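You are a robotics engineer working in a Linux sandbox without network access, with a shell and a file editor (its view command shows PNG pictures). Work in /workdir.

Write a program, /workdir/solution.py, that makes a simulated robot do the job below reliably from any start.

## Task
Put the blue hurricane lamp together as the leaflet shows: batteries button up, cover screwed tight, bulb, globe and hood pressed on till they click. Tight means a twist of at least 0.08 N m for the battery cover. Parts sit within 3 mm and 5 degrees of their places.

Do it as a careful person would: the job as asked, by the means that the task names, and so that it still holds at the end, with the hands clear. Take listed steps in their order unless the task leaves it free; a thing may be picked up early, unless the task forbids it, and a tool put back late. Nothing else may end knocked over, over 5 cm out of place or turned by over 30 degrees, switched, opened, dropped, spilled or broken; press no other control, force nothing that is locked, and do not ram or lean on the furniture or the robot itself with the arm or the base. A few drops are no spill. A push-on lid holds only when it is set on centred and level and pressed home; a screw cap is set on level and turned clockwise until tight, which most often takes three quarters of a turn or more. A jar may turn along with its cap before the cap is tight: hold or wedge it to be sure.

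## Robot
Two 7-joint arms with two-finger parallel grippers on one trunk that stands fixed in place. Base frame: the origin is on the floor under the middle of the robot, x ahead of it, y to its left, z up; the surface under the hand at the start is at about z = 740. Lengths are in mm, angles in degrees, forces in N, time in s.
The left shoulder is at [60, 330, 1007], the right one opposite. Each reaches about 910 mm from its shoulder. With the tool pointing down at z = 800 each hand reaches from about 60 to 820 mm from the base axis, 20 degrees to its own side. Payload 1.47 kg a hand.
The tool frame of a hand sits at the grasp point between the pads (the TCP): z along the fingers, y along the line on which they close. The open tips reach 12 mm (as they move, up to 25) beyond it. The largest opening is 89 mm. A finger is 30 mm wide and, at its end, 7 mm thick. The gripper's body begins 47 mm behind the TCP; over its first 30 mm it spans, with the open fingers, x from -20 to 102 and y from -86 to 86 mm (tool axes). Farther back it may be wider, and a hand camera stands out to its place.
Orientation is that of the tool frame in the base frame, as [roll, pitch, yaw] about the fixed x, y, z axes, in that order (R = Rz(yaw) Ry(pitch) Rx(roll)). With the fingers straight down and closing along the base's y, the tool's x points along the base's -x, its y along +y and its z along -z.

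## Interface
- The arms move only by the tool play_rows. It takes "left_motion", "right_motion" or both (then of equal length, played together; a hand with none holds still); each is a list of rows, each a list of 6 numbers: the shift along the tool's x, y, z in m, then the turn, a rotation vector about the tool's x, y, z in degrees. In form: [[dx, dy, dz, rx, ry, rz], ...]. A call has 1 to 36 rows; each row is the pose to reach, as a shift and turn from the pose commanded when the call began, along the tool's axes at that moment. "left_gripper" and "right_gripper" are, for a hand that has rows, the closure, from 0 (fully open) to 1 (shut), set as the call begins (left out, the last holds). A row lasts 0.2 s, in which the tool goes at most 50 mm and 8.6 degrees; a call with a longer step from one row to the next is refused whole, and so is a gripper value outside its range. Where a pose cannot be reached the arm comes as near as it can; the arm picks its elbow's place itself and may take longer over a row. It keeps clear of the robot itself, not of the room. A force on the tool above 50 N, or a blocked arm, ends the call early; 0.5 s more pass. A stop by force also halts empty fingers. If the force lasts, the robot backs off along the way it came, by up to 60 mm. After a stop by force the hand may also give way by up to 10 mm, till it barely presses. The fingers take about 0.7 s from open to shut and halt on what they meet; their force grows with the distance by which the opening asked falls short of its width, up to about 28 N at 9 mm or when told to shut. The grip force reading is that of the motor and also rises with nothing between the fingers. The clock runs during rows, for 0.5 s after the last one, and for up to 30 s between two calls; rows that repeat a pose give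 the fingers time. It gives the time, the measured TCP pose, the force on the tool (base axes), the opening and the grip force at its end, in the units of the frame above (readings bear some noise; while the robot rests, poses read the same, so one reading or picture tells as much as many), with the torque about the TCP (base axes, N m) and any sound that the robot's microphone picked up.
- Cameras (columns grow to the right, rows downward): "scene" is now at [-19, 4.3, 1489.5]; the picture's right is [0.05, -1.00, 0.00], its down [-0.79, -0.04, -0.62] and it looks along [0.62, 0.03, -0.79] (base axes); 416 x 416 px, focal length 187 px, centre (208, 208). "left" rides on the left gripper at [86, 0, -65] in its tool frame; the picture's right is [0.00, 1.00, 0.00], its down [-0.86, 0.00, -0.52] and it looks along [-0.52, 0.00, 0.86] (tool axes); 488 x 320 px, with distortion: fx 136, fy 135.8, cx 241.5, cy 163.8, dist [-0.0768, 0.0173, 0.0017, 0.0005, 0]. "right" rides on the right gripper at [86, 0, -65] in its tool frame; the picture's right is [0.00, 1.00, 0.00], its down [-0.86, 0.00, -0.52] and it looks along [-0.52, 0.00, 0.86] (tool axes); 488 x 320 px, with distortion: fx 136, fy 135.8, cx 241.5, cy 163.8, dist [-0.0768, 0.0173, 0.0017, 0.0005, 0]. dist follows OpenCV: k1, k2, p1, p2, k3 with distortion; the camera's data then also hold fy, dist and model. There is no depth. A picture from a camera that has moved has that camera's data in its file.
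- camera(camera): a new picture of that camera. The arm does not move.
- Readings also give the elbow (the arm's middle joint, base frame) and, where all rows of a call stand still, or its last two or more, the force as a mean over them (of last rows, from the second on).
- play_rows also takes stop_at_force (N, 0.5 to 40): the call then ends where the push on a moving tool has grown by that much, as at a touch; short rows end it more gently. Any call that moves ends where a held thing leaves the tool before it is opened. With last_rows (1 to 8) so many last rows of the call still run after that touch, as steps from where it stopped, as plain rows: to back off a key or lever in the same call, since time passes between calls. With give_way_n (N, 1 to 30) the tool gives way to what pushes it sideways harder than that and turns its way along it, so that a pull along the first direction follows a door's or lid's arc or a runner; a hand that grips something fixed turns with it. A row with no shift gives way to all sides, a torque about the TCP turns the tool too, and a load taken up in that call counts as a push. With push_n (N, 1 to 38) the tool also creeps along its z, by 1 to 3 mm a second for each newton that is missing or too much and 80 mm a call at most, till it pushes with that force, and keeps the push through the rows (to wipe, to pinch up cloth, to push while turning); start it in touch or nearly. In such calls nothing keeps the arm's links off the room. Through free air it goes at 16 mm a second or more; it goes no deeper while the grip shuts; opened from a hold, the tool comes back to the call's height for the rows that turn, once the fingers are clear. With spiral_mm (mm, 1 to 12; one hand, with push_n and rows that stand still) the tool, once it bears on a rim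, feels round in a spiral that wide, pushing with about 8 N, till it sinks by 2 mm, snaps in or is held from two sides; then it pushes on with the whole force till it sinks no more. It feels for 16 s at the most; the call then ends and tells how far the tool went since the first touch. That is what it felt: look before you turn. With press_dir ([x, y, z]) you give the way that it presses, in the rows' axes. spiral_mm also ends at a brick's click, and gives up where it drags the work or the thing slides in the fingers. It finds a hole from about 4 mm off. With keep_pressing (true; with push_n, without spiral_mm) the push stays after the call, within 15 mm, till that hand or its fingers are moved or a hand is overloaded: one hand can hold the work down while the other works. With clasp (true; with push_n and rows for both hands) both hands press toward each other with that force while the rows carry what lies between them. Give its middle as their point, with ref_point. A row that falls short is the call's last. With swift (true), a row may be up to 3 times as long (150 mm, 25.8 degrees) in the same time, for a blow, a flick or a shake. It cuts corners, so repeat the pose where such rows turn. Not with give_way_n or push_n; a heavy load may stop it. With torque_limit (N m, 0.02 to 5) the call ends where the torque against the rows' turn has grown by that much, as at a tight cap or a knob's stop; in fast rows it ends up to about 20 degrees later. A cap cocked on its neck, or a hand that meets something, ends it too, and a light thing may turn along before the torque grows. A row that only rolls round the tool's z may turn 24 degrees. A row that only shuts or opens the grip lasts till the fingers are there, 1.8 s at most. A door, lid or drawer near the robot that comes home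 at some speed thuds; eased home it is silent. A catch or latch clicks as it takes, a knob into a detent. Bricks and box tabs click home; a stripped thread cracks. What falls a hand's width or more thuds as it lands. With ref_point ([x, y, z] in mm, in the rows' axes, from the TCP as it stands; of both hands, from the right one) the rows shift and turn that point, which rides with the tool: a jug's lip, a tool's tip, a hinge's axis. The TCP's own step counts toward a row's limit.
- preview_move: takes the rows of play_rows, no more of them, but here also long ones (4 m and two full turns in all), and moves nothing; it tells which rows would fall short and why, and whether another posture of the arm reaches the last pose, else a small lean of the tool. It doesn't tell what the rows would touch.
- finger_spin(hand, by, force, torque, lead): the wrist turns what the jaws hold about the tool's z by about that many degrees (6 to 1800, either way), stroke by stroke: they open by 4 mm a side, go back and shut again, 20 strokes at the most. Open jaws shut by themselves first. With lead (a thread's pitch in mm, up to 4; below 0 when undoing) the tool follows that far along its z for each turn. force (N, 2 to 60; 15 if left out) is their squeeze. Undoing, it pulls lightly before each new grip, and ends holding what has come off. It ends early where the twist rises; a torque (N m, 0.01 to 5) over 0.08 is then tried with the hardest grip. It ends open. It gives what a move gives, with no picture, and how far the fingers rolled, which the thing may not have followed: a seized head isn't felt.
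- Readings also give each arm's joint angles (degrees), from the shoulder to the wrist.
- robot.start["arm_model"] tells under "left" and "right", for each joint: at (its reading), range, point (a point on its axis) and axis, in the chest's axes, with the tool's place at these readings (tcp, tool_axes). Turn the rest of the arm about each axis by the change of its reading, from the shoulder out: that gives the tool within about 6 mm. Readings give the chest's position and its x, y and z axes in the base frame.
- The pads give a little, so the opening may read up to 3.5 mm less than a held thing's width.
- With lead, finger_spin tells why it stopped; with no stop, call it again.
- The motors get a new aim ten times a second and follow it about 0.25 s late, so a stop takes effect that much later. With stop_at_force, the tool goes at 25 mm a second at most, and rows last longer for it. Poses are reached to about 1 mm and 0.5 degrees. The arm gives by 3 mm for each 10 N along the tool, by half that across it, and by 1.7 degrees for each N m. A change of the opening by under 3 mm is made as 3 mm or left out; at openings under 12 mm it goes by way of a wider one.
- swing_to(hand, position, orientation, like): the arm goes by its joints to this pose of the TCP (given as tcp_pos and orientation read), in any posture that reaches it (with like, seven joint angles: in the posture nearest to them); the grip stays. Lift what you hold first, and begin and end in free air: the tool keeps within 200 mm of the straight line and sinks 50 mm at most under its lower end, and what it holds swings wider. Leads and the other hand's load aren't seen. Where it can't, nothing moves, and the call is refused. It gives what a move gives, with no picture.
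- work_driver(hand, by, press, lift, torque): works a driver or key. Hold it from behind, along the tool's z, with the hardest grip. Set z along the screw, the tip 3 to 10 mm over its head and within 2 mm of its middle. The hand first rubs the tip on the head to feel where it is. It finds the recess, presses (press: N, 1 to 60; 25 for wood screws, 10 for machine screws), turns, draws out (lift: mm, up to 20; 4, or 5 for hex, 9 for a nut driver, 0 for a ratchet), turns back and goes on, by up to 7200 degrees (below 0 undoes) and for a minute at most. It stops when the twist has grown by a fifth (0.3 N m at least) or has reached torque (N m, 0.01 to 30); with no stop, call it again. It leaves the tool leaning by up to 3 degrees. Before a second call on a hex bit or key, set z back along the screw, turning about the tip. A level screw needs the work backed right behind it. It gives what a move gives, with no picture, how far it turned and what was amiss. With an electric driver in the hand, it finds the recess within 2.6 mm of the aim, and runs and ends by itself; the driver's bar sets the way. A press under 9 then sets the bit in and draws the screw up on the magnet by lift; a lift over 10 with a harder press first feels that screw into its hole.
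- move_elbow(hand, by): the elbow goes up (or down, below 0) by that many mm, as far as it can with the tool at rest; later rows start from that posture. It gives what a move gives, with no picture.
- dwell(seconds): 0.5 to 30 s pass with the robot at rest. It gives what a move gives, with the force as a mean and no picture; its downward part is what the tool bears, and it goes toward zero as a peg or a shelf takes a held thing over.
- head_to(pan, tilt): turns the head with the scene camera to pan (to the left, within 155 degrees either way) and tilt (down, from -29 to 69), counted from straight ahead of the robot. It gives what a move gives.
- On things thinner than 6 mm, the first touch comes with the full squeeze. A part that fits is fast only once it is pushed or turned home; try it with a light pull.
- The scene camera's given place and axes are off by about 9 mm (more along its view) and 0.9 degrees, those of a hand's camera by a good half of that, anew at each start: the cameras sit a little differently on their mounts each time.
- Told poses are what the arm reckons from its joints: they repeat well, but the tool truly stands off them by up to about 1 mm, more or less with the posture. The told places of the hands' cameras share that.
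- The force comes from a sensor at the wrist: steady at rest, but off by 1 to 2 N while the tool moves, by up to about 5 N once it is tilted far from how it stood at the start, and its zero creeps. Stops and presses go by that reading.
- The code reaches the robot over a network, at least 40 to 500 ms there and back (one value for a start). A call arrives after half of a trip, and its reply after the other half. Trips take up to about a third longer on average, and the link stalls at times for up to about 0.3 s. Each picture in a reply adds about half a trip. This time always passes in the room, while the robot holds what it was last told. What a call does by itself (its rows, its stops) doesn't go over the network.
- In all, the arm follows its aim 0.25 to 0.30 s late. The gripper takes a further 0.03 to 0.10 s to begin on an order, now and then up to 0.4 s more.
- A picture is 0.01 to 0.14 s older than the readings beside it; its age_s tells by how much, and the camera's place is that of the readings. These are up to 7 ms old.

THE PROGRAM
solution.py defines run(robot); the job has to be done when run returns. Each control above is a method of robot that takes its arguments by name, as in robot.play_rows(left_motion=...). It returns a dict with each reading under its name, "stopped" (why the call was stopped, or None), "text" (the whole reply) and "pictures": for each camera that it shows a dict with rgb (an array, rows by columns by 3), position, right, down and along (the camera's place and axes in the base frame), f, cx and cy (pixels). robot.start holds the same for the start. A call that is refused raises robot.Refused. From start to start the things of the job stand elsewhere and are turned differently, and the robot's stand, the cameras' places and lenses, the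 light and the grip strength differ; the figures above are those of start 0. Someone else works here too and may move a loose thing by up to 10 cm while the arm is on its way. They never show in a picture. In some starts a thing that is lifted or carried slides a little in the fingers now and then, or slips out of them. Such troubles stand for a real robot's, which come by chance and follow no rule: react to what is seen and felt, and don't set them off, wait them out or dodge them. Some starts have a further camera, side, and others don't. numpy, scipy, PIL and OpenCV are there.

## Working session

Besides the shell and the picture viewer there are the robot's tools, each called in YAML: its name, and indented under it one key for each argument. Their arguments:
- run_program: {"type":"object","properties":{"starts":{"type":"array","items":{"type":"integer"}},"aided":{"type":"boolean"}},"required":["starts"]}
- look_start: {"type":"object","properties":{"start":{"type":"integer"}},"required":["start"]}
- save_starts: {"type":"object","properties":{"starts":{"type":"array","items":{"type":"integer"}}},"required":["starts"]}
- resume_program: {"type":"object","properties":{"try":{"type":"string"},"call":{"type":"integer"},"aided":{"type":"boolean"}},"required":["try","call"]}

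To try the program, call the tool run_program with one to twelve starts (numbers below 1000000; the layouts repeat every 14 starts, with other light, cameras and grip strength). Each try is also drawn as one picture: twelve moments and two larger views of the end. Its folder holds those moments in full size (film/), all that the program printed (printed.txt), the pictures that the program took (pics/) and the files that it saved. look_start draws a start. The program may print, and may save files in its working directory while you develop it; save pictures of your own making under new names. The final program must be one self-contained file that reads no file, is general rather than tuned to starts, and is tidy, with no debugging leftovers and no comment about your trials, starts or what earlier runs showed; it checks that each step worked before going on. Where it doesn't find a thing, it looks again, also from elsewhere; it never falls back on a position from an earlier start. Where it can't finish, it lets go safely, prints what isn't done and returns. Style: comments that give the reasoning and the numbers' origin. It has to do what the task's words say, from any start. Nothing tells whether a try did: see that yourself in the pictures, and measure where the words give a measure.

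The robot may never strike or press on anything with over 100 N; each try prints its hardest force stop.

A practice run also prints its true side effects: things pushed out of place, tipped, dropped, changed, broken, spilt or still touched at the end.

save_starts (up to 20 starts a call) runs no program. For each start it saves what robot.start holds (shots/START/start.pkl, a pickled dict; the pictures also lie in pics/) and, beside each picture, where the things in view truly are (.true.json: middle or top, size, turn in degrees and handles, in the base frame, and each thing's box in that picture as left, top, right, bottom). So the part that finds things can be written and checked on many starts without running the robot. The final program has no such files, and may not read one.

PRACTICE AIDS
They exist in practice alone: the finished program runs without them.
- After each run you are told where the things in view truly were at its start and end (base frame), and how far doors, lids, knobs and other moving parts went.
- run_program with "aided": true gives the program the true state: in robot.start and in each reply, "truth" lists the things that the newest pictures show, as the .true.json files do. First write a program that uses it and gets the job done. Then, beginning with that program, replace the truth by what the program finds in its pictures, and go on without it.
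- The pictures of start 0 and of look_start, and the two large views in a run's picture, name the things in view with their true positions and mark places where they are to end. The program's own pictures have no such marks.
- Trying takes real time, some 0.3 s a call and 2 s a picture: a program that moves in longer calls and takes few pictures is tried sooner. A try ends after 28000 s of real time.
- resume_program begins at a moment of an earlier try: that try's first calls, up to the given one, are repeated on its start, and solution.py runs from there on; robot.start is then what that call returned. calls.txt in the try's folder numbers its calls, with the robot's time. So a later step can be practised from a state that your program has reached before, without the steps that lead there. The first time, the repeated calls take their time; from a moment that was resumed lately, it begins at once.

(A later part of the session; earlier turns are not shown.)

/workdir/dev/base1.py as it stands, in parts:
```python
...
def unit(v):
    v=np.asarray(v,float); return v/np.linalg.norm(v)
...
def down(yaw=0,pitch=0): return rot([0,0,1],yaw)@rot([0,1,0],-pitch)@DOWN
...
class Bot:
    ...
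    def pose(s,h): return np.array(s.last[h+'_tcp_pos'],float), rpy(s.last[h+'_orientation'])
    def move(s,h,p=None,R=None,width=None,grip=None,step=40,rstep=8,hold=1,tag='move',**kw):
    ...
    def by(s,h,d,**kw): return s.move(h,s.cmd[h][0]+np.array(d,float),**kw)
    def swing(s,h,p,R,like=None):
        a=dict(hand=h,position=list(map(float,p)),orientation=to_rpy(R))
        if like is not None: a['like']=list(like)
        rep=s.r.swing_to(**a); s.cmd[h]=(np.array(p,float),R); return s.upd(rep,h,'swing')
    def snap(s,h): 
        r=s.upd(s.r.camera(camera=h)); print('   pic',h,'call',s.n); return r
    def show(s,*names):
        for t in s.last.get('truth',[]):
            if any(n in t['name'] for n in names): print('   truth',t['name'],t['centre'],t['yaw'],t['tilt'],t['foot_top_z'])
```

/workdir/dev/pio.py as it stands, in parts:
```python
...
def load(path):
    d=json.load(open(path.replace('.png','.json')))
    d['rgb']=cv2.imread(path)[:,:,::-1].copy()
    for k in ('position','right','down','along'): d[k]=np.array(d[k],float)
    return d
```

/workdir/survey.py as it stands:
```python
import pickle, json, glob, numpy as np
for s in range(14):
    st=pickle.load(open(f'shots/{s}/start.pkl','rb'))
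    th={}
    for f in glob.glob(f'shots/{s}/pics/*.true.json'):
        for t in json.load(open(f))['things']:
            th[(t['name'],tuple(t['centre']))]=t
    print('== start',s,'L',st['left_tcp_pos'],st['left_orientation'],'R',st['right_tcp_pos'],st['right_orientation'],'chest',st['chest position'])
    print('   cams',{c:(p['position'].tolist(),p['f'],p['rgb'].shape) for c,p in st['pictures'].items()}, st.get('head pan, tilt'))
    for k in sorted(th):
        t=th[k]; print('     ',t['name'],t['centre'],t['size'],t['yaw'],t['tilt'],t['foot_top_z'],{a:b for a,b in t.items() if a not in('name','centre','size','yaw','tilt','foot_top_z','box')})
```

```bash
cd /workdir && python3 survey.py | head -150
```

```text
== start 0 L [424.2, 325.2, 1023.8] [179.9, 0.1, 179.8] R [375.8, -111.2, 1068.1] [180.0, 0.0, 180.0] chest [0.1, -0.0, 1007.1]
   cams {'scene': ([-19.0, 4.3, 1489.5], 187.4, (416, 416, 3)), 'right': ([290.3, -111.6, 1133.3], 136.0, (320, 488, 3)), 'left': ([337.3, 326.0, 1087.8], 136.0, (320, 488, 3))} [3.0, 51.9]
      battery cover [468.0, -112.0, 773.0] [96.0, 96.0, 66.0] -151.0 0 [740.0, 806.0] {}
      driftwood stick [590.0, 505.0, 747.0] [78.0, 27.0, 15.0] 1.0 0 [740.0, 755.0] {}
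      driftwood stick [600.0, 565.0, 747.0] [138.0, 29.0, 15.0] -2.0 0 [740.0, 755.0] {}
      lamp base [535.0, 66.0, 760.0] [110.0, 110.0, 40.0] -145.0 0 [740.0, 780.0] {}
      lamp bulb [423.0, 132.0, 751.0] [23.0, 23.0, 51.0] -55.0 88 [737.0, 765.0] {}
      lamp globe [590.0, 216.0, 769.0] [58.0, 58.0, 85.0] 7.0 90 [740.0, 798.0] {}
      lamp hood [671.0, -108.0, 763.0] [84.0, 84.0, 47.0] 119.0 0 [740.0, 787.0] {}
      yellow battery [353.0, 275.0, 770.0] [33.0, 33.0, 61.0] -63.0 0 [740.0, 801.0] {}
      yellow battery [489.0, 260.0, 770.0] [33.0, 33.0, 61.0] 31.0 0 [740.0, 801.0] {}
      yellow battery [627.0, 339.0, 770.0] [33.0, 33.0, 61.0] -43.0 0 [740.0, 801.0] {}
== start 1 L [549.3, 356.2, 1034.8] [-180.0, 0.1, -179.9] R [445.1, -128.4, 987.7] [179.9, 0.1, 180.0] chest [0.0, 0.1, 1007.0]
   cams {'scene': ([-3919.4, 336.5, 2337.1], 174.5, (416, 416, 3)), 'right': ([359.3, -128.6, 1052.5], 136.0, (320, 488, 3)), 'left': ([462.5, 356.3, 1098.7], 136.0, (320, 488, 3)), 'side': ([1320.3, 475.2, 2329.7], 483.6, (352, 520, 3))} None
      battery cover [483.0, -11.0, 773.0] [96.0, 96.0, 66.0] -134.0 0 [740.0, 806.0] {}
      bulb holder [730.0, 40.0, 748.0] [44.0, 44.0, 16.0] -90.0 0 [740.0, 756.0] {}
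      driftwood stick [640.0, 505.0, 747.0] [78.0, 27.0, 15.0] 1.0 0 [740.0, 755.0] {}
      driftwood stick [650.0, 565.0, 747.0] [138.0, 29.0, 15.0] -2.0 0 [740.0, 755.0] {}
      driftwood stick [670.0, 625.0, 747.0] [228.0, 28.0, 15.0] -2.0 0 [740.0, 755.0] {}
      lamp base [514.0, 150.0, 760.0] [110.0, 110.0, 40.0] 21.0 0 [740.0, 780.0] {}
      lamp bulb [781.0, -133.0, 751.0] [23.0, 23.0, 51.0] -3.0 88 [737.0, 765.0] {}
      lamp globe [646.0, 60.0, 769.0] [58.0, 58.0, 85.0] -14.0 90 [740.0, 798.0] {}
      lamp hood [628.0, -76.0, 763.0] [84.0, 84.0, 47.0] -107.0 0 [740.0, 787.0] {}
      yellow battery [594.0, 280.0, 770.0] [33.0, 33.0, 61.0] 163.0 0 [740.0, 801.0] {}
      yellow battery [665.0, 203.0, 770.0] [33.0, 33.0, 61.0] -34.0 0 [740.0, 801.0] {}
      yellow battery [802.0, 117.0, 770.0] [33.0, 33.0, 61.0] -146.0 0 [740.0, 801.0] {}
== start 2 L [492.5, 401.3, 1051.5] [180.0, 0.0, -179.9] R [511.7, -30.5, 996.7] [180.0, 0.3, -179.9] chest [-0.0, 0.2, 1007.1]
   cams {'scene': ([903.2, 1182.1, 2332.6], 283.7, (416, 416, 3)), 'right': ([425.1, -31.3, 1061.1], 136.0, (320, 488, 3)), 'left': ([406.4, 402.0, 1115.6], 136.0, (320, 488, 3)), 'side': ([-2972.3, 1318.6, 2336.1], 262.8, (352, 520, 3))} None
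      battery cover [629.0, 103.0, 773.0] [96.0, 96.0, 66.0] 10.0 0 [740.0, 806.0] {}
      bulb holder [730.0, 140.0, 748.0] [44.0, 44.0, 16.0] -90.0 0 [740.0, 756.0] {}
      driftwood stick [640.0, 605.0, 747.0] [78.0, 27.0, 15.0] 1.0 0 [740.0, 755.0] {}
      driftwood stick [650.0, 665.0, 747.0] [138.0, 29.0, 15.0] -2.0 0 [740.0, 755.0] {}
      lamp base [732.0, 268.0, 760.0] [110.0, 110.0, 40.0] -138.0 0 [740.0, 780.0] {}
      lamp bulb [516.0, 201.0, 751.0] [23.0, 23.0, 51.0] -100.0 88 [737.0, 765.0] {}
      lamp globe [501.0, 86.0, 769.0] [58.0, 58.0, 85.0] -48.0 90 [740.0, 798.0] {}
      lamp hood [747.0, 4.0, 763.0] [84.0, 84.0, 47.0] -174.0 0 [740.0, 787.0] {}
      yellow battery [415.0, 274.0, 770.0] [33.0, 33.0, 61.0] 11.0 0 [740.0, 801.0] {}
      yellow battery [558.0, 273.0, 770.0] [33.0, 33.0, 61.0] 153.0 0 [740.0, 801.0] {}
      yellow battery [707.0, 416.0, 770.0] [33.0, 33.0, 61.0] -104.0 0 [740.0, 801.0] {}
== start 3 L [421.6, 383.2, 1075.6] [-179.8, 0.1, 180.0] R [462.0, -20.6, 986.5] [-179.9, 0.0, -179.9] chest [-0.2, 0.2, 1007.1]
   cams {'scene': ([1027.2, 1226.5, 2259.5], 303.4, (416, 416, 3)), 'right': ([376.0, -21.3, 1051.3], 136.0, (320, 488, 3)), 'left': ([334.9, 384.2, 1139.3], 136.0, (320, 488, 3)), 'side': ([-881.7, 2118.9, 2339.3], 417.7, (352, 520, 3))} None
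      battery cover [524.0, 139.0, 773.0] [96.0, 96.0, 66.0] -159.0 0 [740.0, 806.0] {}
      bulb holder [730.0, 140.0, 748.0] [44.0, 44.0, 16.0] -90.0 0 [740.0, 756.0] {}
      lamp base [466.0, 452.0, 760.0] [110.0, 110.0, 40.0] 160.0 0 [740.0, 780.0] {}
      lamp bulb [793.0, 33.0, 751.0] [23.0, 23.0, 51.0] 40.0 88 [737.0, 765.0] {}
      lamp globe [742.0, 250.0, 769.0] [58.0, 58.0, 85.0] -21.0 90 [740.0, 798.0] {}
      lamp hood [606.0, -32.0, 763.0] [84.0, 84.0, 47.0] -60.0 0 [740.0, 787.0] {}
      yellow battery [419.0, 251.0, 770.0] [33.0, 33.0, 61.0] 47.0 0 [740.0, 801.0] {}
      yellow battery [607.0, 278.0, 770.0] [33.0, 33.0, 61.0] 71.0 0 [740.0, 801.0] {}
      yellow battery [703.0, 52.0, 770.0] [33.0, 33.0, 61.0] 14.0 0 [740.0, 801.0] {}
== start 4 L [467.2, 244.2, 1029.2] [-179.9, 0.1, -179.9] R [431.5, -167.8, 1038.6] [-180.0, 0.0, 179.9] chest [-0.0, -0.1, 1007.1]
   cams {'scene': ([142.1, 1799.7, 2322.9], 420.0, (416, 416, 3)), 'right': ([344.6, -167.7, 1103.6], 136.0, (320, 488, 3)), 'left': ([381.3, 244.2, 1093.4], 136.0, (320, 488, 3)), 'side': ([-1996.8, 1928.0, 2324.4], 341.1, (352, 520, 3))} None
      battery cover [435.0, 129.0, 773.0] [96.0, 96.0, 66.0] 108.0 0 [740.0, 806.0] {}
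      bulb holder [680.0, 40.0, 748.0] [44.0, 44.0, 16.0] -90.0 0 [740.0, 756.0] {}
      driftwood stick [590.0, 505.0, 747.0] [78.0, 27.0, 15.0] 1.0 0 [740.0, 755.0] {}
      driftwood stick [600.0, 565.0, 747.0] [138.0, 29.0, 15.0] -2.0 0 [740.0, 755.0] {}
      lamp base [661.0, -174.0, 760.0] [110.0, 110.0, 40.0] -18.0 0 [740.0, 780.0] {}
      lamp bulb [478.0, 283.0, 751.0] [23.0, 23.0, 51.0] 80.0 88 [738.0, 764.0] {}
      lamp globe [561.0, 335.0, 769.0] [58.0, 58.0, 85.0] -82.0 90 [740.0, 798.0] {}
      lamp hood [575.0, 24.0, 763.0] [84.0, 84.0, 47.0] 137.0 0 [740.0, 787.0] {}
      yellow battery [580.0, 134.0, 770.0] [33.0, 33.0, 61.0] -79.0 0 [740.0, 801.0] {}
      yellow battery [616.0, 241.0, 770.0] [33.0, 33.0, 61.0] 77.0 0 [740.0, 801.0] {}
      yellow battery [646.0, 158.0, 770.0] [33.0, 33.0, 61.0] -115.0 0 [740.0, 801.0] {}
== start 5 L [439.3, 327.3, 1060.6] [-179.8, 0.1, -180.0] R [381.2, -89.1, 1064.0] [-180.0, 0.0, -180.0] chest [-0.1, -0.1, 1007.0]
   cams {'scene': ([-1489.7, 1991.6, 2287.2], 289.3, (416, 416, 3)), 'right': ([294.3, -88.9, 1129.2], 136.0, (320, 488, 3)), 'left': ([353.6, 327.4, 1124.6], 136.0, (320, 488, 3)), 'side': ([627.1, 1654.4, 2285.5], 322.6, (352, 520, 3))} None
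      battery cover [558.0, -71.0, 773.0] [96.0, 96.0, 66.0] -84.0 0 [740.0, 806.0] {}
      driftwood stick [590.0, 505.0, 747.0] [78.0, 27.0, 15.0] 1.0 0 [740.0, 755.0] {}
      driftwood stick [600.0, 565.0, 747.0] [138.0, 29.0, 15.0] -2.0 0 [740.0, 755.0] {}
      lamp base [560.0, 100.0, 760.0] [110.0, 110.0, 40.0] -90.0 0 [740.0, 780.0] {}
      lamp bulb [462.0, 149.0, 751.0] [23.0, 23.0, 51.0] -148.0 88 [737.0, 765.0] {}
      lamp globe [661.0, 341.0, 769.0] [58.0, 58.0, 85.0] -137.0 90 [740.0, 798.0] {}
      lamp hood [354.0, 52.0, 763.0] [84.0, 84.0, 47.0] -20.0 0 [740.0, 787.0] {}
      yellow battery [515.0, 311.0, 770.0] [33.0, 33.0, 61.0] -161.0 0 [740.0, 801.0] {}
      yellow battery [574.0, 301.0, 770.0] [33.0, 33.0, 61.0] 60.0 0 [740.0, 801.0] {}
      yellow battery [632.0, 228.0, 770.0] [33.0, 33.0, 61.0] 72.0 0 [740.0, 801.0] {}
== start 6 L [427.4, 177.3, 1077.7] [-180.0, 0.0, -180.0] R [444.0, -130.1, 1057.0] [180.0, 0.0, -180.0] chest [0.0, -0.2, 1006.9]
   cams {'scene': ([-16.1, 7.2, 1493.6], 177.4, (416, 416, 3)), 'right': ([357.1, -130.8, 1121.7], 136.0, (320, 488, 3)), 'left': ([342.0, 177.4, 1141.7], 136.0, (320, 488, 3))} [4.8, 49.1]
      battery cover [572.0, -114.0, 773.0] [96.0, 96.0, 66.0] 25.0 0 [740.0, 806.0] {}
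      lamp base [512.0, 67.0, 760.0] [110.0, 110.0, 40.0] -127.0 0 [740.0, 780.0] {}
      lamp bulb [821.0, 338.0, 751.0] [23.0, 23.0, 51.0] -9.0 88 [737.0, 765.0] {}
      lamp globe [729.0, 134.0, 769.0] [58.0, 58.0, 85.0] 40.0 90 [740.0, 798.0] {}
      lamp hood [777.0, -90.0, 763.0] [84.0, 84.0, 47.0] 11.0 0 [740.0, 787.0] {}
      yellow battery [502.0, 263.0, 770.0] [33.0, 33.0, 61.0] 163.0 0 [740.0, 801.0] {}
      yellow battery [634.0, 71.0, 770.0] [33.0, 33.0, 61.0] 42.0 0 [740.0, 801.0] {}
      yellow battery [711.0, 259.0, 770.0] [33.0, 33.0, 61.0] 58.0 0 [740.0, 801.0] {}
== start 7 L [405.8, 352.4, 1094.7] [180.0, 0.0, -180.0] R [382.2, -87.2, 1056.4] [-179.9, 0.0, -179.9] chest [-0.0, 0.2, 1007.2]
   cams {'scene': ([-21.1, 5.8, 1487.0], 168.8, (416, 416, 3)), 'right': ([295.3, -87.6, 1121.3], 136.0, (320, 488, 3)), 'left': ([320.2, 352.8, 1158.4], 136.0, (320, 488, 3))} [4.2, 53.6]
      battery cover [458.0, -24.0, 773.0] [96.0, 96.0, 66.0] -145.0 0 [740.0, 806.0] {}
      bulb holder [680.0, 40.0, 748.0] [44.0, 44.0, 16.0] -90.0 0 [740.0, 756.0] {}
      driftwood stick [590.0, 505.0, 747.0] [78.0, 27.0, 15.0] 1.0 0 [740.0, 755.0] {}
      lamp base [392.0, 124.0, 760.0] [110.0, 110.0, 40.0] 100.0 0 [740.0, 780.0] {}
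      lamp bulb [715.0, -160.0, 751.0] [23.0, 23.0, 51.0] -41.0 88 [737.0, 765.0] {}
      lamp globe [662.0, 326.0, 769.0] [58.0, 58.0, 85.0] -165.0 90 [740.0, 798.0] {}
      lamp hood [622.0, -57.0, 763.0] [84.0, 84.0, 47.0] 25.0 0 [740.0, 787.0] {}
      yellow battery [390.0, 244.0, 770.0] [33.0, 33.0, 61.0] 104.0 0 [740.0, 801.0] {}
      yellow battery [596.0, 53.0, 770.0] [33.0, 33.0, 61.0] 1.0 0 [740.0, 801.0] {}
      yellow battery [667.0, 170.0, 770.0] [33.0, 33.0, 61.0] -51.0 0 [740.0, 801.0] {}
== start 8 L [458.7, 286.1, 994.1] [180.0, 0.0, -179.9] R [385.4, -69.2, 1088.2] [-180.0, 0.0, 180.0] chest [-0.2, -0.1, 1007.2]
   cams {'scene': ([-20.4, 8.7, 1488.2], 164.4, (416, 416, 3)), 'right': ([299.7, -69.3, 1153.4], 136.0, (320, 488, 3)), 'left': ([371.6, 286.7, 1057.9], 136.0, (320, 488, 3)), 'side': ([1201.9, 528.1, 2246.2], 483.6, (352, 520, 3))} [6.1, 52.8]
      battery cover [430.0, -75.0, 773.0] [96.0, 96.0, 66.0] -37.0 0 [740.0, 806.0] {}
      bulb holder [680.0, 40.0, 748.0] [44.0, 44.0, 16.0] -90.0 0 [740.0, 756.0] {}
      driftwood stick [590.0, 505.0, 747.0] [78.0, 27.0, 15.0] 1.0 0 [740.0, 755.0] {}
      driftwood stick [600.0, 565.0, 747.0] [138.0, 29.0, 15.0] -2.0 0 [740.0, 755.0] {}
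      driftwood stick [620.0, 625.0, 747.0] [228.0, 28.0, 15.0] -2.0 0 [740.0, 755.0] {}
      lamp base [562.0, 77.0, 760.0] [110.0, 110.0, 40.0] -18.0 0 [740.0, 780.0] {}
      lamp bulb [762.0, -113.0, 751.0] [23.0, 23.0, 51.0] -31.0 88 [737.0, 765.0] {}
      lamp globe [415.0, 155.0, 769.0] [58.0, 58.0, 85.0] 134.0 90 [740.0, 798.0] {}
      lamp hood [622.0, -88.0, 763.0] [84.0, 84.0, 47.0] 2.0 0 [740.0, 787.0] {}
      leaflet [844.0, 185.0, 873.0] [420.0, 193.0, 265.0] -89.0 0 [740.0, 1005.0] {}
      yellow battery [408.0, 273.0, 770.0] [33.0, 33.0, 61.0] 144.0 0 [740.0, 801.0] {}
      yellow battery [598.0, 328.0, 770.0] [33.0, 33.0, 61.0] 155.0 0 [740.0, 801.0] {}
      yellow battery [614.0, 202.0, 770.0] [33.0, 33.0, 61.0] 41.0 0 [740.0, 801.0] {}
== start 9 L [414.3, 274.4, 1076.0] [180.0, 0.0, -180.0] R [461.7, -33.5, 1010.3] [-180.0, 0.0, -180.0] chest [-0.0, 0.1, 1006.9]
   cams {'scene': ([-21.4, 13.6, 1487.8], 183.2, (416, 416, 3)), 'right': ([374.8, -33.8, 1075.1], 136.0, (320, 488, 3)), 'left': ([328.8, 274.3, 1140.3], 136.0, (320, 488, 3))} [9.6, 53.1]
      battery cover [409.0, -51.0, 773.0] [96.0, 96.0, 66.0] -26.0 0 [740.0, 806.0] {}
      bulb holder [680.0, 40.0, 748.0] [44.0, 44.0, 16.0] -90.0 0 [740.0, 756.0] {}
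      driftwood stick [590.0, 505.0, 747.0] [78.0, 27.0, 15.0] 1.0 0 [740.0, 755.0] {}
      lamp base [557.0, 128.0, 760.0] [110.0, 110.0, 40.0] 35.0 0 [740.0, 780.0] {}
      lamp bulb [546.0, -48.0, 751.0] [23.0, 23.0, 51.0] -9.0 88 [737.0, 765.0] {}
      lamp globe [727.0, 249.0, 769.0] [58.0, 58.0, 85.0] -27.0 90 [740.0, 798.0] {}
      lamp hood [719.0, -89.0, 763.0] [84.0, 84.0, 47.0] 179.0 0 [740.0, 787.0] {}
      yellow battery [387.0, 139.0, 770.0] [33.0, 33.0, 61.0] 5.0 0 [740.0, 801.0] {}
      yellow battery [466.0, 317.0, 770.0] [33.0, 33.0, 61.0] -146.0 0 [740.0, 801.0] {}
      yellow battery [578.0, 260.0, 770.0] [33.0, 33.0, 61.0] 104.0 0 [740.0, 801.0] {}
== start 10 L [390.7, 247.8, 1055.0] [179.9, 0.1, 179.9] R [457.2, -71.5, 1008.3] [-180.0, 0.0, 180.0] chest [-0.2, -0.2, 1006.8]
   cams {'scene': ([-20.7, -1.1, 1487.4], 176.3, (416, 416, 3)), 'right': ([371.4, -71.3, 1073.3], 136.0, (320, 488, 3)), 'left': ([303.6, 247.5, 1118.9], 136.0, (320, 488, 3)), 'side': ([1218.9, 445.2, 2236.3], 483.6, (352, 520, 3))} [-0.8, 53.4]
      battery cover [441.0, -100.0, 773.0] [96.0, 96.0, 66.0] -134.0 0 [740.0, 806.0] {}
      bulb holder [680.0, 40.0, 748.0] [44.0, 44.0, 16.0] -90.0 0 [740.0, 756.0] {}
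      driftwood stick [590.0, 505.0, 747.0] [78.0, 27.0, 15.0] 1.0 0 [740.0, 755.0] {}
      lamp base [580.0, 66.0, 760.0] [110.0, 110.0, 40.0] 83.0 0 [740.0, 780.0] {}
      lamp bulb [689.0, -47.0, 751.0] [23.0, 23.0, 51.0] -81.0 88 [737.0, 765.0] {}
      lamp globe [676.0, 239.0, 782.0] [58.0, 58.0, 85.0] -28.0 0 [740.0, 825.0] {}
      lamp hood [637.0, -135.0, 763.0] [84.0, 84.0, 47.0] -27.0 0 [740.0, 787.0] {}
      yellow battery [453.0, 61.0, 770.0] [33.0, 33.0, 61.0] 54.0 0 [740.0, 801.0] {}
      yellow battery [473.0, 208.0, 770.0] [33.0, 33.0, 61.0] 161.0 0 [740.0, 801.0] {}
      yellow battery [557.0, 217.0, 770.0] [33.0, 33.0, 61.0] 2.0 0 [740.0, 801.0] {}
== start 11 L [408.0, 219.6, 1050.9] [180.0, 0.2, -179.8] R [447.7, -117.3, 1021.0] [180.0, 0.0, 179.9] chest [-0.1, -0.1, 1007.0]
   cams {'scene': ([-18.1, -5.3, 1490.8], 203.3, (416, 416, 3)), 'right': ([362.0, -117.4, 1085.7], 136.0, (320, 488, 3)), 'left': ([321.0, 220.2, 1114.7], 136.0, (320, 488, 3)), 'side': ([737.6, 1142.3, 2323.6], 247.7, (352, 520, 3))} [-3.6, 51.0]
      battery cover [491.0, -123.0, 773.0] [96.0, 96.0, 66.0] 51.0 0 [740.0, 806.0] {}
      bulb holder [730.0, 40.0, 748.0] [44.0, 44.0, 16.0] -90.0 0 [740.0, 756.0] {}
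      lamp base [509.0, 51.0, 760.0] [110.0, 110.0, 40.0] -25.0 0 [740.0, 780.0] {}
      lamp bulb [785.0, 118.0, 751.0] [23.0, 23.0, 51.0] -138.0 88 [737.0, 765.0] {}
      lamp globe [647.0, 270.0, 769.0] [58.0, 58.0, 85.0] 35.0 90 [740.0, 798.0] {}
      lamp hood [701.0, -89.0, 763.0] [84.0, 84.0, 47.0] 33.0 0 [740.0, 787.0] {}
      yellow battery [543.0, 248.0, 770.0] [33.0, 33.0, 61.0] 82.0 0 [740.0, 801.0] {}
      yellow battery [642.0, 116.0, 770.0] [33.0, 33.0, 61.0] -155.0 0 [740.0, 801.0] {}
      yellow battery [717.0, 118.0, 770.0] [33.0, 33.0, 61.0] 12.0 0 [740.0, 801.0] {}
== start 12 L [512.5, 394.2, 1056.6] [180.0, 0.0, -180.0] R [386.0, -66.6, 1094.2] [-180.0, 0.0, -179.9] chest [-0.1, 0.0, 1006.8]
   cams {'scene': ([833.4, 2146.2, 2291.9], 499.4, (416, 416, 3)), 'right': ([299.1, -66.5, 1159.3], 136.0, (320, 488, 3)), 'left': ([426.9, 393.4, 1120.6], 136.0, (320, 488, 3)), 'side': ([-1485.1, 2514.0, 2293.0], 441.0, (352, 520, 3))} None
      battery cover [565.0, -103.0, 773.0] [96.0, 96.0, 66.0] 64.0 0 [740.0, 806.0] {}
```

```bash
cd /workdir && cat > dev/e7.py <<'EOF'
def run(robot):
    b=Bot(robot); L,Rt='left','right'
    b.swing(L,[420,400,1000],down(0),like=[0,0,0,120,0,60,-150])
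    C=np.array([536,66.7,0.])
    b.move(Rt,C+[0,0,960],down(-10),width=45); b.snap(Rt); b.show('bulb')
    # pull test first
    b.move(Rt,C+[0,0,877-22+24],step=10,stop_at_force=4); b.move(Rt,grip=1,hold=4); b.snap(Rt); b.show('bulb')
    r=b.by(Rt,[0,0,8],step=1,stop_at_force=4,tag='pull'); b.snap(Rt); b.show('bulb')
    b.move(Rt,C+[0,0,877-22+24],step=1)
    for k in range(14):
        r=b.by(Rt,[0,0,-2],step=1,hold=2,tag='press')
        if b.last['right_contact_force'][2]>33: break
    print(r['text']); print([k for k in r])
    b.snap(Rt); b.show('bulb')
    b.move(Rt,b.pose(Rt)[0],hold=3)
    r=b.by(Rt,[0,0,8],step=1,stop_at_force=4,tag='pull'); b.snap(Rt); b.show('bulb')
EOF
cat dev/base1.py dev/e7.py > solution.py
```

```text
(no output)
```

resume_program:
  try: "runs/012_start0"
  call: 188
  aided: true

```text
start 0: the program ran to its end; ended at 378 s after 27 calls; force stops 0; side effects: lamp bulb is still touched; picture: runs/013_start0/film.png
truly, at the start (base frame, mm): lamp base middle [535.0, 66.0, 760.0], turned -145.0 degrees; yellow battery middle [353.0, 275.0, 770.0], turned -63.0 degrees; yellow battery middle [627.0, 339.0, 770.0], turned -43.0 degrees; yellow battery middle [489.0, 260.0, 770.0], turned 31.0 degrees; battery cover middle [468.0, -112.0, 773.0], turned -151.0 degrees; lamp bulb middle [423.0, 132.0, 751.0], turned -55.0 degrees; lamp globe middle [590.0, 216.0, 769.0], turned 7.0 degrees; lamp hood middle [671.0, -108.0, 763.0], turned 119.0 degrees; driftwood stick middle [590.0, 505.0, 747.0], turned 1.0 degrees; driftwood stick middle [600.0, 565.0, 747.0], turned -2.0 degrees
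truly, at the end (base frame, mm): lamp base middle [537.0, 68.0, 760.0], turned -149.0 degrees; battery cover middle [537.0, 68.0, 803.0], turned -135.0 degrees; lamp bulb middle [538.0, 68.0, 850.0], turned 143.0 degrees; lamp globe middle [590.0, 216.0, 769.0], turned 7.0 degrees; lamp hood middle [671.0, -108.0, 763.0], turned 119.0 degrees; bulb holder middle [680.0, 40.0, 748.0], turned -90.0 degrees; driftwood stick middle [590.0, 505.0, 747.0], turned 1.0 degrees; leaflet middle [889.0, 100.0, 873.0], turned -90.0 degrees; driftwood stick middle [600.0, 565.0, 747.0], turned -2.0 degrees; driftwood stick middle [620.0, 625.0, 747.0], turned -2.0 degrees
 60 -137] 
#22 371.8 press right at [538.9  67.8 872.6] d [ 2.9  1.1 19.6] ang 0.9 F [-7.1, -6.1, 26.4] M [-0.11, 0.04, -0.01] w 22.3 g 27.6 j [  53   35  -18   86   11   60 -137] 
#23 373.4 press right at [539.2  67.4 872. ] d [ 3.2  0.7 21. ] ang 1.1 F [-5.9, -5.9, 27.4] M [-0.1, 0.01, 0.0] w 22.3 g 27.6 j [  53   35  -17   86   11   60 -137] 
clock: 373.4
left_tcp_pos: [419.2, 399.8, 1000.6]
left_orientation: [-179.9, 0.1, -179.9]
left_contact_force: [-0.7, 1.0, 0.5]
left_mean force: [-0.58, 0.93, 0.39]
left_moment: [-0.16, -0.1, 0.0]
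left_width: 45.3
left_grip_force: 0.0
left_joint angles: [33.4, -27.7, -37.8, 131.9, -17.4, 71.3, -175.3]
left_elbow: [-4.9, 411.2, 1286.0]
right_tcp_pos: [539.2, 67.4, 872.0]
right_orientation: [179.4, 0.9, 169.8]
right_contact_force: [-5.9, -5.9, 27.4]
right_mean force: [-6.01, -5.83, 27.36]
right_moment: [-0.1, 0.01, 0.0]
right_width: 22.3
right_grip_force: 27.6
right_joint angles: [53.1, 35.2, -17.4, 85.7, 11.3, 59.8, -136.7]
right_elbow: [199.1, -172.2, 1218.0]
right joints allow a turn about the tool's z of: [340.0, -50.0]
chest position: [-0.6, -0.0, 1006.9]
chest axes: [[1.0, 0.0, 0.0006], [0.0, 1.0, 0.0002], [-0.0006, -0.0002, 1.0]]
head pan, tilt: [3.0, 51.9]
['stopped', 'text', 'clock', 'left_tcp_pos', 'left_orientation', 'left_contact_force', 'left_mean force', 'left_moment', 'left_width', 'left_grip_force', 'left_joint angles', 'left_elbow', 'right_tcp_pos', 'right_orientation', 'right_contact_force', 'right_mean force', 'right_moment', 'right_width', 'right_grip_force', 'right_joint angles', 'right_elbow', "right joints allow a turn about the tool's z of", 'chest position', 'chest axes', 'head pan, tilt', 'truth', 'pictures']
   pic right call 24
   truth lamp bulb [538.0, 68.0, 850.0] 142.0 2 [824.0, 876.0]
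   truth bulb holder [680.0, 40.0, 748.0] -90.0 0 [740.0, 756.0]
#25 375.5 move right at [539.   67.5 872. ] d [-0.2  0.1  0. ] ang 0.3 F [2.0, 0.1, 0.3] M [0.16, -0.16, -0.04] w 22.3 g 27.8 j [  53   36  -17   85   11   61 -137] 
#26 377.1 pull right at [538.7  67.3 872. ] d [-0.5 -0.1 -8. ] ang 0.4 F [-1.3, -1.2, -0.8] M [0.02, -0.07, -0.03] w 22.3 g 27.9 j [  52   36  -17   85   11   61 -137] ["stopped in row 4 (right hand): the force on the tool changed by as much as was asked; the commanded pose now lies on the row's line, as far along as the tool got"]
   pic right call 27
   truth lamp bulb [538.0, 68.0, 850.0] 143.0 1 [824.0, 876.0]
   truth bulb holder [680.0, 40.0, 748.0] -90.0 0 [740.0, 756.0]
```

```bash
cd /workdir && cut -c1-330 runs/013_start0/printed.txt | head -34
```

```text
#1 332.8 swing left at [ 419.7  400.3 1000.2] d [-0.3  0.3  0.2] ang 0.2 F [-1.1, 0.5, 0.5] M [-0.07, -0.15, 0.0] w 45.3 g 0.1 j [  33  -28  -38  132  -17   71 -175] 
#2 336.4 move right at [535.3  66.3 960.1] d [-0.7 -0.4  0.1] ang 0.2 F [-0.3, 0.0, 0.3] M [-0.01, -0.02, -0.01] w 45.3 g 0.0 j [  53   31  -18   77   10   74 -136] 
   pic right call 3
   truth lamp bulb [536.0, 67.0, 851.0] 143.0 0 [826.0, 877.0]
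   truth bulb holder [680.0, 40.0, 748.0] -90.0 0 [740.0, 756.0]
#4 341.8 move right at [535.9  67.  879.4] d [-0.1  0.3  0.4] ang 0.1 F [-0.2, -0.2, 0.3] M [0.04, -0.01, -0.01] w 45.3 g 0.0 j [  52   35  -16   85   10   62 -136] 
#5 344.0 move right at [535.9  66.9 879.4] d [-0.1  0.2  0.4] ang 0.2 F [-0.2, -0.3, 0.5] M [0.02, -0.02, 0.0] w 22.3 g 27.9 j [  52   35  -16   85   10   62 -136] 
   pic right call 6
   truth lamp bulb [536.0, 67.0, 851.0] 143.0 0 [826.0, 877.0]
   truth bulb holder [680.0, 40.0, 748.0] -90.0 0 [740.0, 756.0]
#7 347.1 pull right at [535.5  66.7 886.8] d [-0.5  0.  -0.2] ang 0.2 F [-0.2, 0.1, 0.1] M [-0.02, -0.01, 0.0] w 22.3 g 28.3 j [  52   34  -16   84   10   63 -136] 
   pic right call 8
   truth lamp bulb [536.0, 67.0, 859.0] 143.0 0 [833.0, 884.0]
   truth bulb holder [680.0, 40.0, 748.0] -90.0 0 [740.0, 756.0]
#9 350.3 move right at [535.9  66.8 879.6] d [-0.1  0.1  0.6] ang 0.2 F [-0.4, 0.0, 0.2] M [0.0, -0.02, -0.01] w 22.3 g 27.9 j [  52   35  -16   85   10   62 -136] 
#10 351.9 press right at [536.2  66.9 879.5] d [0.2 0.2 2.5] ang 0.2 F [-1.2, -0.8, 3.5] M [0.0, 0.01, -0.01] w 22.3 g 27.7 j [  52   35  -16   85   10   62 -136] 
#11 353.6 press right at [536.3  67.  879.4] d [0.3 0.3 4.4] ang 0.2 F [-2.5, -1.7, 6.7] M [-0.05, 0.05, -0.01] w 22.3 g 27.6 j [  52   35  -16   85   10   62 -136] 
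#12 355.3 press right at [536.2  67.  879.3] d [0.2 0.3 6.3] ang 0.2 F [-2.1, -1.9, 9.0] M [-0.1, 0.05, -0.01] w 22.3 g 27.9 j [  52   35  -16   85   10   62 -136] 
#13 356.9 press right at [536.4  67.1 879.3] d [0.4 0.4 8.3] ang 0.2 F [-3.0, -2.9, 11.9] M [-0.12, 0.1, -0.01] w 22.3 g 28.1 j [  52   35  -16   85   10   62 -136] 
#14 358.6 press right at [536.5  67.1 879.1] d [ 0.5  0.4 10.1] ang 0.3 F [-3.8, -3.5, 14.4] M [-0.18, 0.12, -0.01] w 22.3 g 27.9 j [  52   35  -16   85   10   62 -136] 
#15 360.2 press right at [537.1  66.9 878. ] d [ 1.1  0.2 11. ] ang 0.3 F [-5.8, -5.5, 16.4] M [-0.16, 0.12, 0.02] w 22.3 g 28.2 j [  52   35  -16   85   10   62 -136] ['heard: snap']
#16 361.9 press right at [537.1  67.  878. ] d [ 1.1  0.3 13. ] ang 0.4 F [-5.1, -4.9, 18.3] M [-0.15, 0.11, 0.03] w 22.3 g 28.3 j [  52   35  -16   85   10   61 -136] 
#17 363.6 press right at [537.3  67.1 877.9] d [ 1.3  0.4 14.9] ang 0.5 F [-6.5, -6.1, 21.7] M [-0.22, 0.15, 0.02] w 22.3 g 28.0 j [  52   35  -16   85   10   61 -136] 
#18 365.2 press right at [537.5  67.2 877.9] d [ 1.5  0.5 16.9] ang 0.5 F [-7.3, -6.9, 22.9] M [-0.19, 0.12, 0.02] w 22.3 g 27.9 j [  52   35  -16   85   10   61 -136] 
#19 366.9 press right at [537.7  67.4 877.7] d [ 1.7  0.7 18.7] ang 0.7 F [-9.0, -8.1, 25.9] M [-0.19, 0.12, 0.01] w 22.3 g 28.0 j [  52   35  -16   85   10   61 -136] 
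#20 368.5 press right at [538.2  67.7 875.7] d [ 2.2  1.  18.7] ang 0.8 F [-7.2, -6.6, 24.7] M [-0.06, 0.12, 0.01] w 22.3 g 28.2 j [  53   35  -18   85   11   61 -137] 
#21 370.1 press right at [538.7  67.6 873.9] d [ 2.7  0.9 18.9] ang 1.0 F [-6.7, -6.2, 26.1] M [-0.09, 0.03, -0.01] w 22.3 g 27.7 j [  53   35  -18   86   11   60 -137] 
#22 371.8 press right at [538.9  67.8 872.6] d [ 2.9  1.1 19.6] ang 0.9 F [-7.1, -6.1, 26.4] M [-0.11, 0.04, -0.01] w 22.3 g 27.6 j [  53   35  -18   86   11   60 -137] 
#23 373.4 press right at [539.2  67.4 872. ] d [ 3.2  0.7 21. ] ang 1.1 F [-5.9, -5.9, 27.4] M [-0.1, 0.01, 0.0] w 22.3 g 27.6 j [  53   35  -17   86   11   60 -137] 
clock: 373.4
left_tcp_pos: [419.2, 399.8, 1000.6]
left_orientation: [-179.9, 0.1, -179.9]
left_contact_force: [-0.7, 1.0, 0.5]
left_mean force: [-0.58, 0.93, 0.39]
```

```bash
cd /workdir
cat > dev/e8.py <<'EOF'
def tip(w): return 12+np.sqrt(55**2-(35.5-(88.8-w)/2)**2)-42
def grasp(phi,w,hmin,depth):
    s,c=np.sin(np.radians(phi)),np.cos(np.radians(phi))
    a=np.array([-s,0,-c]); u=np.array([-c,0,s])*np.sign(phi)
    cs=np.array([[15,0,tip(w)],[-15,0,tip(w)]])
    o=a*((cs@a).min()-hmin)+u*((cs@u).max()-depth)
    return o,a,u
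def tr(b,n): return np.array([t for t in b.last['truth'] if n in t['name']][0]['centre'])
def run(robot):
    b=Bot(robot); L,Rt='left','right'
    b.move(Rt,b.pose(Rt)[0],width=42,hold=3); b.by(Rt,[0,0,100]); b.snap(Rt); b.show('lamp','cover'); C=tr(b,'cover'); C[2]=770
    b.swing(Rt,[400,-250,1000],down(0),like=[20,0,0,120,0,60,-150])
    for name,org,ax,w,hmin,depth,wopen,seat,phi in [('globe',[592,258.8,769],[-.04,-1,0],58,32,16,80,43,50)]:
        o,a,u=grasp(phi,w,hmin,depth); ax=unit(ax)
        A=np.c_[a,u,np.cross(a,u)]; R=np.c_[ax,-Z,np.cross(ax,-Z)]@A.T; p=np.array(org)-R@o
        b.swing(L,p+[0,0,130],R,like=[15,10,0,120,0,40,50]); b.move(L,p+[0,0,60],width=wopen); b.snap(L)
        b.move(L,p,step=10,stop_at_force=5); b.move(L,grip=1,hold=4); b.snap(L); b.show(name)
        b.by(L,[0,0,150],step=20); b.snap(L); b.show(name)
        R2=down(-20,phi); p2=C+[0,0,seat]-R2@o
        b.swing(L,p2+[0,0,90],R2,like=[15,10,0,120,0,-10,-150]); b.snap(L); b.show(name)
        b.move(L,p2+[0,0,20],step=10); b.snap(L); b.show(name,'cover')
        d=C-tr(b,name); d[2]=0; print('corr',d); p2=p2+d+[2.5,0,0]
        b.move(L,p2+[0,0,20],step=10); b.snap(L); b.show(name)
        b.move(L,p2+[0,0,-3],step=1,stop_at_force=3); b.snap(L); b.show(name); print('left to go',b.pose(L)[0]-p2)
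        r=b.move(L,hold=2,push_n=24,spiral_mm=5,press_dir=list(R2.T@-Z),tag='spiral'); print([k for k in r]); print(r['stopped']); print('left to go',b.pose(L)[0]-p2)
        b.snap(L); b.show(name,'cover')
        r=b.move(L,hold=2,tag='after')
EOF
cat dev/base1.py dev/e8.py > solution.py
```

```text
(no output)
```

resume_program:
  try: "runs/013_start0"
  call: 215
  aided: true

```text
start 0: the program crashed; ended at 402 s after 13 calls; force stops 0; side effects: lamp globe is still touched; picture: runs/014_start0/film.png
truly, at the start (base frame, mm): lamp base middle [535.0, 66.0, 760.0], turned -145.0 degrees; yellow battery middle [353.0, 275.0, 770.0], turned -63.0 degrees; yellow battery middle [627.0, 339.0, 770.0], turned -43.0 degrees; yellow battery middle [489.0, 260.0, 770.0], turned 31.0 degrees; battery cover middle [468.0, -112.0, 773.0], turned -151.0 degrees; lamp bulb middle [423.0, 132.0, 751.0], turned -55.0 degrees; lamp globe middle [590.0, 216.0, 769.0], turned 7.0 degrees; lamp hood middle [671.0, -108.0, 763.0], turned 119.0 degrees; driftwood stick middle [590.0, 505.0, 747.0], turned 1.0 degrees; driftwood stick middle [600.0, 565.0, 747.0], turned -2.0 degrees
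truly, at the end (base frame, mm): lamp base middle [537.0, 68.0, 760.0], turned -149.0 degrees; battery cover middle [537.0, 68.0, 803.0], turned -135.0 degrees; lamp bulb middle [537.0, 68.0, 850.0], turned 143.0 degrees; lamp globe middle [590.0, 215.0, 919.0], turned -8.0 degrees; lamp hood middle [671.0, -108.0, 763.0], turned 119.0 degrees; bulb holder middle [680.0, 40.0, 748.0], turned -90.0 degrees; leaflet middle [889.0, 100.0, 873.0], turned -90.0 degrees; driftwood stick middle [590.0, 505.0, 747.0], turned 1.0 degrees; driftwood stick middle [600.0, 565.0, 747.0], turned -2.0 degrees
2 j [  52   36  -17   85   11   61 -137] 
#2 380.9 move right at [538.9  67.7 971.9] d [0.1 0.2 0.2] ang 0.4 F [-0.4, 0.2, 0.1] M [-0.02, -0.04, -0.01] w 42.1 g 0.1 j [  51   32  -16   74    9   76 -135] 
   pic right call 3
   truth lamp base [537.0, 68.0, 760.0] -149.0 0 [740.0, 780.0]
   truth battery cover [537.0, 68.0, 803.0] -135.0 0 [770.0, 836.0]
   truth lamp bulb [537.0, 68.0, 850.0] 143.0 0 [825.0, 876.0]
   truth lamp globe [590.0, 216.0, 769.0] 7.0 90 [740.0, 798.0]
   truth lamp hood [671.0, -108.0, 763.0] 119.0 0 [740.0, 787.0]
#4 383.7 swing right at [ 400.4 -250.4  999.9] d [ 0.4 -0.4 -0.1] ang 0.2 F [-0.2, 0.0, 0.2] M [0.01, -0.02, 0.0] w 42.1 g 0.0 j [  44  -28  -27  135  -13   71 -155] 
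#5 390.4 swing left at [589.5 202.  909.1] d [-0.2  0.3  0.2] ang 0.2 F [-0.7, 1.0, 0.8] M [-0.21, -0.07, -0.08] w 45.3 g 0.2 j [ 61  37 -43  92 -14  74 114] 
#6 391.8 move left at [589.3 201.9 838.6] d [-0.4  0.2 -0.3] ang 0.2 F [-0.6, 1.6, 0.7] M [-0.26, -0.06, -0.08] w 80.5 g 0.0 j [ 59  43 -41  95 -12  66 117] 
   pic left call 7
#8 395.8 move left at [589.5 202.  778.8] d [-0.2  0.3 -0.1] ang 0.2 F [-0.4, 1.3, 0.6] M [-0.21, -0.08, -0.05] w 80.5 g 0.0 j [ 57  49 -38  95 -10  60 120] 
#9 398.0 move left at [589.5 202.  778.9] d [-0.2  0.3  0. ] ang 0.2 F [-0.6, 1.1, 0.6] M [-0.21, -0.08, -0.08] w 58.0 g 27.9 j [ 57  49 -38  95 -10  60 120] 
   pic left call 10
   truth lamp globe [590.0, 216.0, 769.0] -7.0 90 [739.0, 799.0]
#11 401.1 move left at [589.3 201.6 928.7] d [-0.4 -0.1 -0.2] ang 0.3 F [-0.8, 1.1, 0.0] M [-0.19, -0.09, -0.09] w 58.0 g 27.7 j [ 61  36 -43  91 -14  76 114] 
   pic left call 12
   truth lamp globe [590.0, 215.0, 919.0] -8.0 90 [889.0, 949.0]
Traceback (most recent call last):
  File "solution.py", line 69, in run
    b.swing(L,p2+[0,0,90],R2,like=[15,10,0,120,0,-10,-150]); b.snap(L); b.show(name)
    ~~~~~~~^^^^^^^^^^^^^^^^^^^^^^^^^^^^^^^^^^^^^^^^^^^^^^^^
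  File "solution.py", line 44, in swing
    rep=s.r.swing_to(**a); s.cmd[h]=(np.array(p,float),R); return s.upd(rep,h,'swing')
Refused: it found no way there; nothing moved
```

```bash
cd /workdir && cut -c1-630 runs/014_start0/printed.txt
```

```text
#1 379.3 move right at [538.8  67.6 871.6] d [ 0.   0.1 -0.1] ang 0.1 F [-0.5, 0.3, 0.0] M [-0.04, -0.04, -0.01] w 42.1 g 0.2 j [  52   36  -17   85   11   61 -137] 
#2 380.9 move right at [538.9  67.7 971.9] d [0.1 0.2 0.2] ang 0.4 F [-0.4, 0.2, 0.1] M [-0.02, -0.04, -0.01] w 42.1 g 0.1 j [  51   32  -16   74    9   76 -135] 
   pic right call 3
   truth lamp base [537.0, 68.0, 760.0] -149.0 0 [740.0, 780.0]
   truth battery cover [537.0, 68.0, 803.0] -135.0 0 [770.0, 836.0]
   truth lamp bulb [537.0, 68.0, 850.0] 143.0 0 [825.0, 876.0]
   truth lamp globe [590.0, 216.0, 769.0] 7.0 90 [740.0, 798.0]
   truth lamp hood [671.0, -108.0, 763.0] 119.0 0 [740.0, 787.0]
#4 383.7 swing right at [ 400.4 -250.4  999.9] d [ 0.4 -0.4 -0.1] ang 0.2 F [-0.2, 0.0, 0.2] M [0.01, -0.02, 0.0] w 42.1 g 0.0 j [  44  -28  -27  135  -13   71 -155] 
#5 390.4 swing left at [589.5 202.  909.1] d [-0.2  0.3  0.2] ang 0.2 F [-0.7, 1.0, 0.8] M [-0.21, -0.07, -0.08] w 45.3 g 0.2 j [ 61  37 -43  92 -14  74 114] 
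#6 391.8 move left at [589.3 201.9 838.6] d [-0.4  0.2 -0.3] ang 0.2 F [-0.6, 1.6, 0.7] M [-0.26, -0.06, -0.08] w 80.5 g 0.0 j [ 59  43 -41  95 -12  66 117] 
   pic left call 7
#8 395.8 move left at [589.5 202.  778.8] d [-0.2  0.3 -0.1] ang 0.2 F [-0.4, 1.3, 0.6] M [-0.21, -0.08, -0.05] w 80.5 g 0.0 j [ 57  49 -38  95 -10  60 120] 
#9 398.0 move left at [589.5 202.  778.9] d [-0.2  0.3  0. ] ang 0.2 F [-0.6, 1.1, 0.6] M [-0.21, -0.08, -0.08] w 58.0 g 27.9 j [ 57  49 -38  95 -10  60 120] 
   pic left call 10
   truth lamp globe [590.0, 216.0, 769.0] -7.0 90 [739.0, 799.0]
#11 401.1 move left at [589.3 201.6 928.7] d [-0.4 -0.1 -0.2] ang 0.3 F [-0.8, 1.1, 0.0] M [-0.19, -0.09, -0.09] w 58.0 g 27.7 j [ 61  36 -43  91 -14  76 114] 
   pic left call 12
   truth lamp globe [590.0, 215.0, 919.0] -8.0 90 [889.0, 949.0]
Traceback (most recent call last):
  File "solution.py", line 69, in run
    b.swing(L,p2+[0,0,90],R2,like=[15,10,0,120,0,-10,-150]); b.snap(L); b.show(name)
    ~~~~~~~^^^^^^^^^^^^^^^^^^^^^^^^^^^^^^^^^^^^^^^^^^^^^^^^
  File "solution.py", line 44, in swing
    rep=s.r.swing_to(**a); s.cmd[h]=(np.array(p,float),R); return s.upd(rep,h,'swing')
Refused: it found no way there; nothing moved
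```

```bash
cd /workdir && cat dev/e5.py | head -40; grep -h -i "spin" runs/00[7-9]_start0/printed.txt runs/010_start0/printed.txt | cut -c1-300 | head; python3 - <<'EOF'
import pickle
s=pickle.load(open('shots/0/start.pkl','rb'))
for h in ('left','right'):
    m=s['arm_model'][h]
    print(h,{k:v for k,v in m.items() if k!='joints'})
    for j in m['joints']: print(j)
EOF
cat > dev/e9.py <<'EOF'
import time
def tr(b,n): return np.array([t for t in b.last['truth'] if n in t['name']][0]['centre'])
def run(robot):
    b=Bot(robot); L,Rt='left','right'
    p0,R0=b.pose(L)
    for yaw in (-20,-110,-200,90,170):
        rows=[]
        for s in np.linspace(0,1,7)[1:]:
            y0=87.7-180
            R=down(y0+(yaw-y0)*s,-40+90*s); p=p0+(np.array([526,70,960])-p0)*s
            rows.append(list(np.r_[R0.T@(p-p0)/1000,Rot.from_matrix(R0.T@R).as_rotvec(degrees=True)]))
        t=time.time(); r=robot.preview_move(left_motion=rows); print(yaw,time.time()-t,r['text'],list(r))
EOF
cat dev/base1.py dev/e9.py > solution.py
```

```text
def run(robot):
    b=Bot(robot); L,Rt='left','right'
    b.move(Rt,push_n=1,hold=6,tag='unload')
    b.by(Rt,[0,0,1.5],width=42,hold=3); b.cmd[Rt]=b.pose(Rt)
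    for k in range(3): b.move(Rt,R=b.cmd[Rt][1]@rot(Z,-105),rstep=20)
    b.move(Rt,grip=1,hold=4)
    b.by(Rt,[0,0,-7],step=2,hold=3)
    for k in range(5):
        r=b.move(Rt,b.cmd[Rt][0]-[0,0,4/6],R=b.cmd[Rt][1]@rot(Z,60),torque_limit=0.15,rstep=3,tag='turn')
        b.snap(Rt); b.show('cover','base')
        if r['stopped']: break
    b.upd(robot.dwell(seconds=1),Rt,'dwell')
    for k in range(4):
        r=b.move(Rt,R=b.cmd[Rt][1]@rot(Z,2),rstep=1,hold=3,tag='turn')
        b.snap(Rt); b.show('cover','base')
left {'at': [69.35, -41.9, -51.51, 127.37, -31.91, 83.03, -149.69], 'range': [[-175.0, 175.0], [-116.0, 118.0], [-175.0, 175.0], [-3.0, 181.0], [-175.0, 175.0], [-95.0, 178.0], [-175.0, 175.0]], 'point': [[60.0, 330.0, 0.0], [60.0, 330.0, 0.0], [-9.0, 513.1, 218.1], [38.0, 504.8, 239.9], [358.5, 363.1, 263.7], [358.5, 363.1, 263.7], [424.0, 324.7, 166.7]], 'axis': [[0.0, 0.0, -1.0], [0.9357, 0.3527, 0.0], [0.2355, -0.6249, -0.7444], [0.3769, 0.7647, -0.5227], [-0.8549, 0.5044, 0.1214], [0.5084, 0.8611, 0.0023], [-0.001, -0.0021, 1.0]], 'slides': [False, False, False, False, False, False, False], 'tcp': [424.2, 325.0, 16.9], 'tool_axes': [[-1.0, 0.0043, -0.001], [0.0043, 1.0, 0.0021], [0.001, 0.0021, -1.0]]}Traceback (most recent call last):
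  File "<stdin>", line 6, in <module>
KeyError: 'joints'
```

resume_program:
  try: "runs/014_start0"
  call: 227
  aided: true

```text
start 0: the program ran to its end; ended at 403 s after 5 calls; force stops 0; side effects: lamp globe is still touched; picture: runs/015_start0/film.png
truly, at the start (base frame, mm): lamp base middle [535.0, 66.0, 760.0], turned -145.0 degrees; yellow battery middle [353.0, 275.0, 770.0], turned -63.0 degrees; yellow battery middle [627.0, 339.0, 770.0], turned -43.0 degrees; yellow battery middle [489.0, 260.0, 770.0], turned 31.0 degrees; battery cover middle [468.0, -112.0, 773.0], turned -151.0 degrees; lamp bulb middle [423.0, 132.0, 751.0], turned -55.0 degrees; lamp globe middle [590.0, 216.0, 769.0], turned 7.0 degrees; lamp hood middle [671.0, -108.0, 763.0], turned 119.0 degrees; driftwood stick middle [590.0, 505.0, 747.0], turned 1.0 degrees; driftwood stick middle [600.0, 565.0, 747.0], turned -2.0 degrees
truly, at the end (base frame, mm): lamp base middle [537.0, 68.0, 760.0], turned -149.0 degrees; battery cover middle [537.0, 68.0, 803.0], turned -135.0 degrees; lamp bulb middle [537.0, 68.0, 850.0], turned 143.0 degrees; lamp globe middle [590.0, 215.0, 919.0], turned -8.0 degrees; lamp hood middle [671.0, -108.0, 763.0], turned 119.0 degrees; bulb holder middle [680.0, 40.0, 748.0], turned -90.0 degrees; leaflet middle [889.0, 100.0, 873.0], turned -90.0 degrees; driftwood stick middle [590.0, 505.0, 747.0], turned 1.0 degrees; driftwood stick middle [600.0, 565.0, 747.0], turned -2.0 degrees
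-20 0.43395233154296875 every row is in reach ['stopped', 'text', 'every row is in reach', 'truth', 'pictures']
-110 0.13080072402954102 every row is in reach ['stopped', 'text', 'every row is in reach', 'truth', 'pictures']
-200 0.3836240768432617 left hand would fall short: row 6 (row 6: the arm is stretched; short by 18.0 mm and 17.0 degrees; no clear posture reaches the last pose from here; it does with the tool turned by [-10.0, -28.0, 0.0] degrees about the base axes) ['stopped', 'text', 'left hand would fall short', 'truth', 'pictures']
90 0.5240862369537354 left hand would fall short: row 4, 5, 6 (row 4: joint 7 at its end (1 is at the shoulder); short by 9.0 mm and 14.0 degrees; another posture of the arm reaches the last pose) ['stopped', 'text', 'left hand would fall short', 'truth', 'pictures']
170 0.5062811374664307 left hand would fall short: row 3, 4, 5, 6 (row 3: joint 7 at its end (1 is at the shoulder); short by 11.0 mm and 21.0 degrees; no clear posture reaches the last pose from here; it does with the tool turned by [-5.0, -30.0, 0.0] degrees about the base axes) ['stopped', 'text', 'left hand would fall short', 'truth', 'pictures']
```

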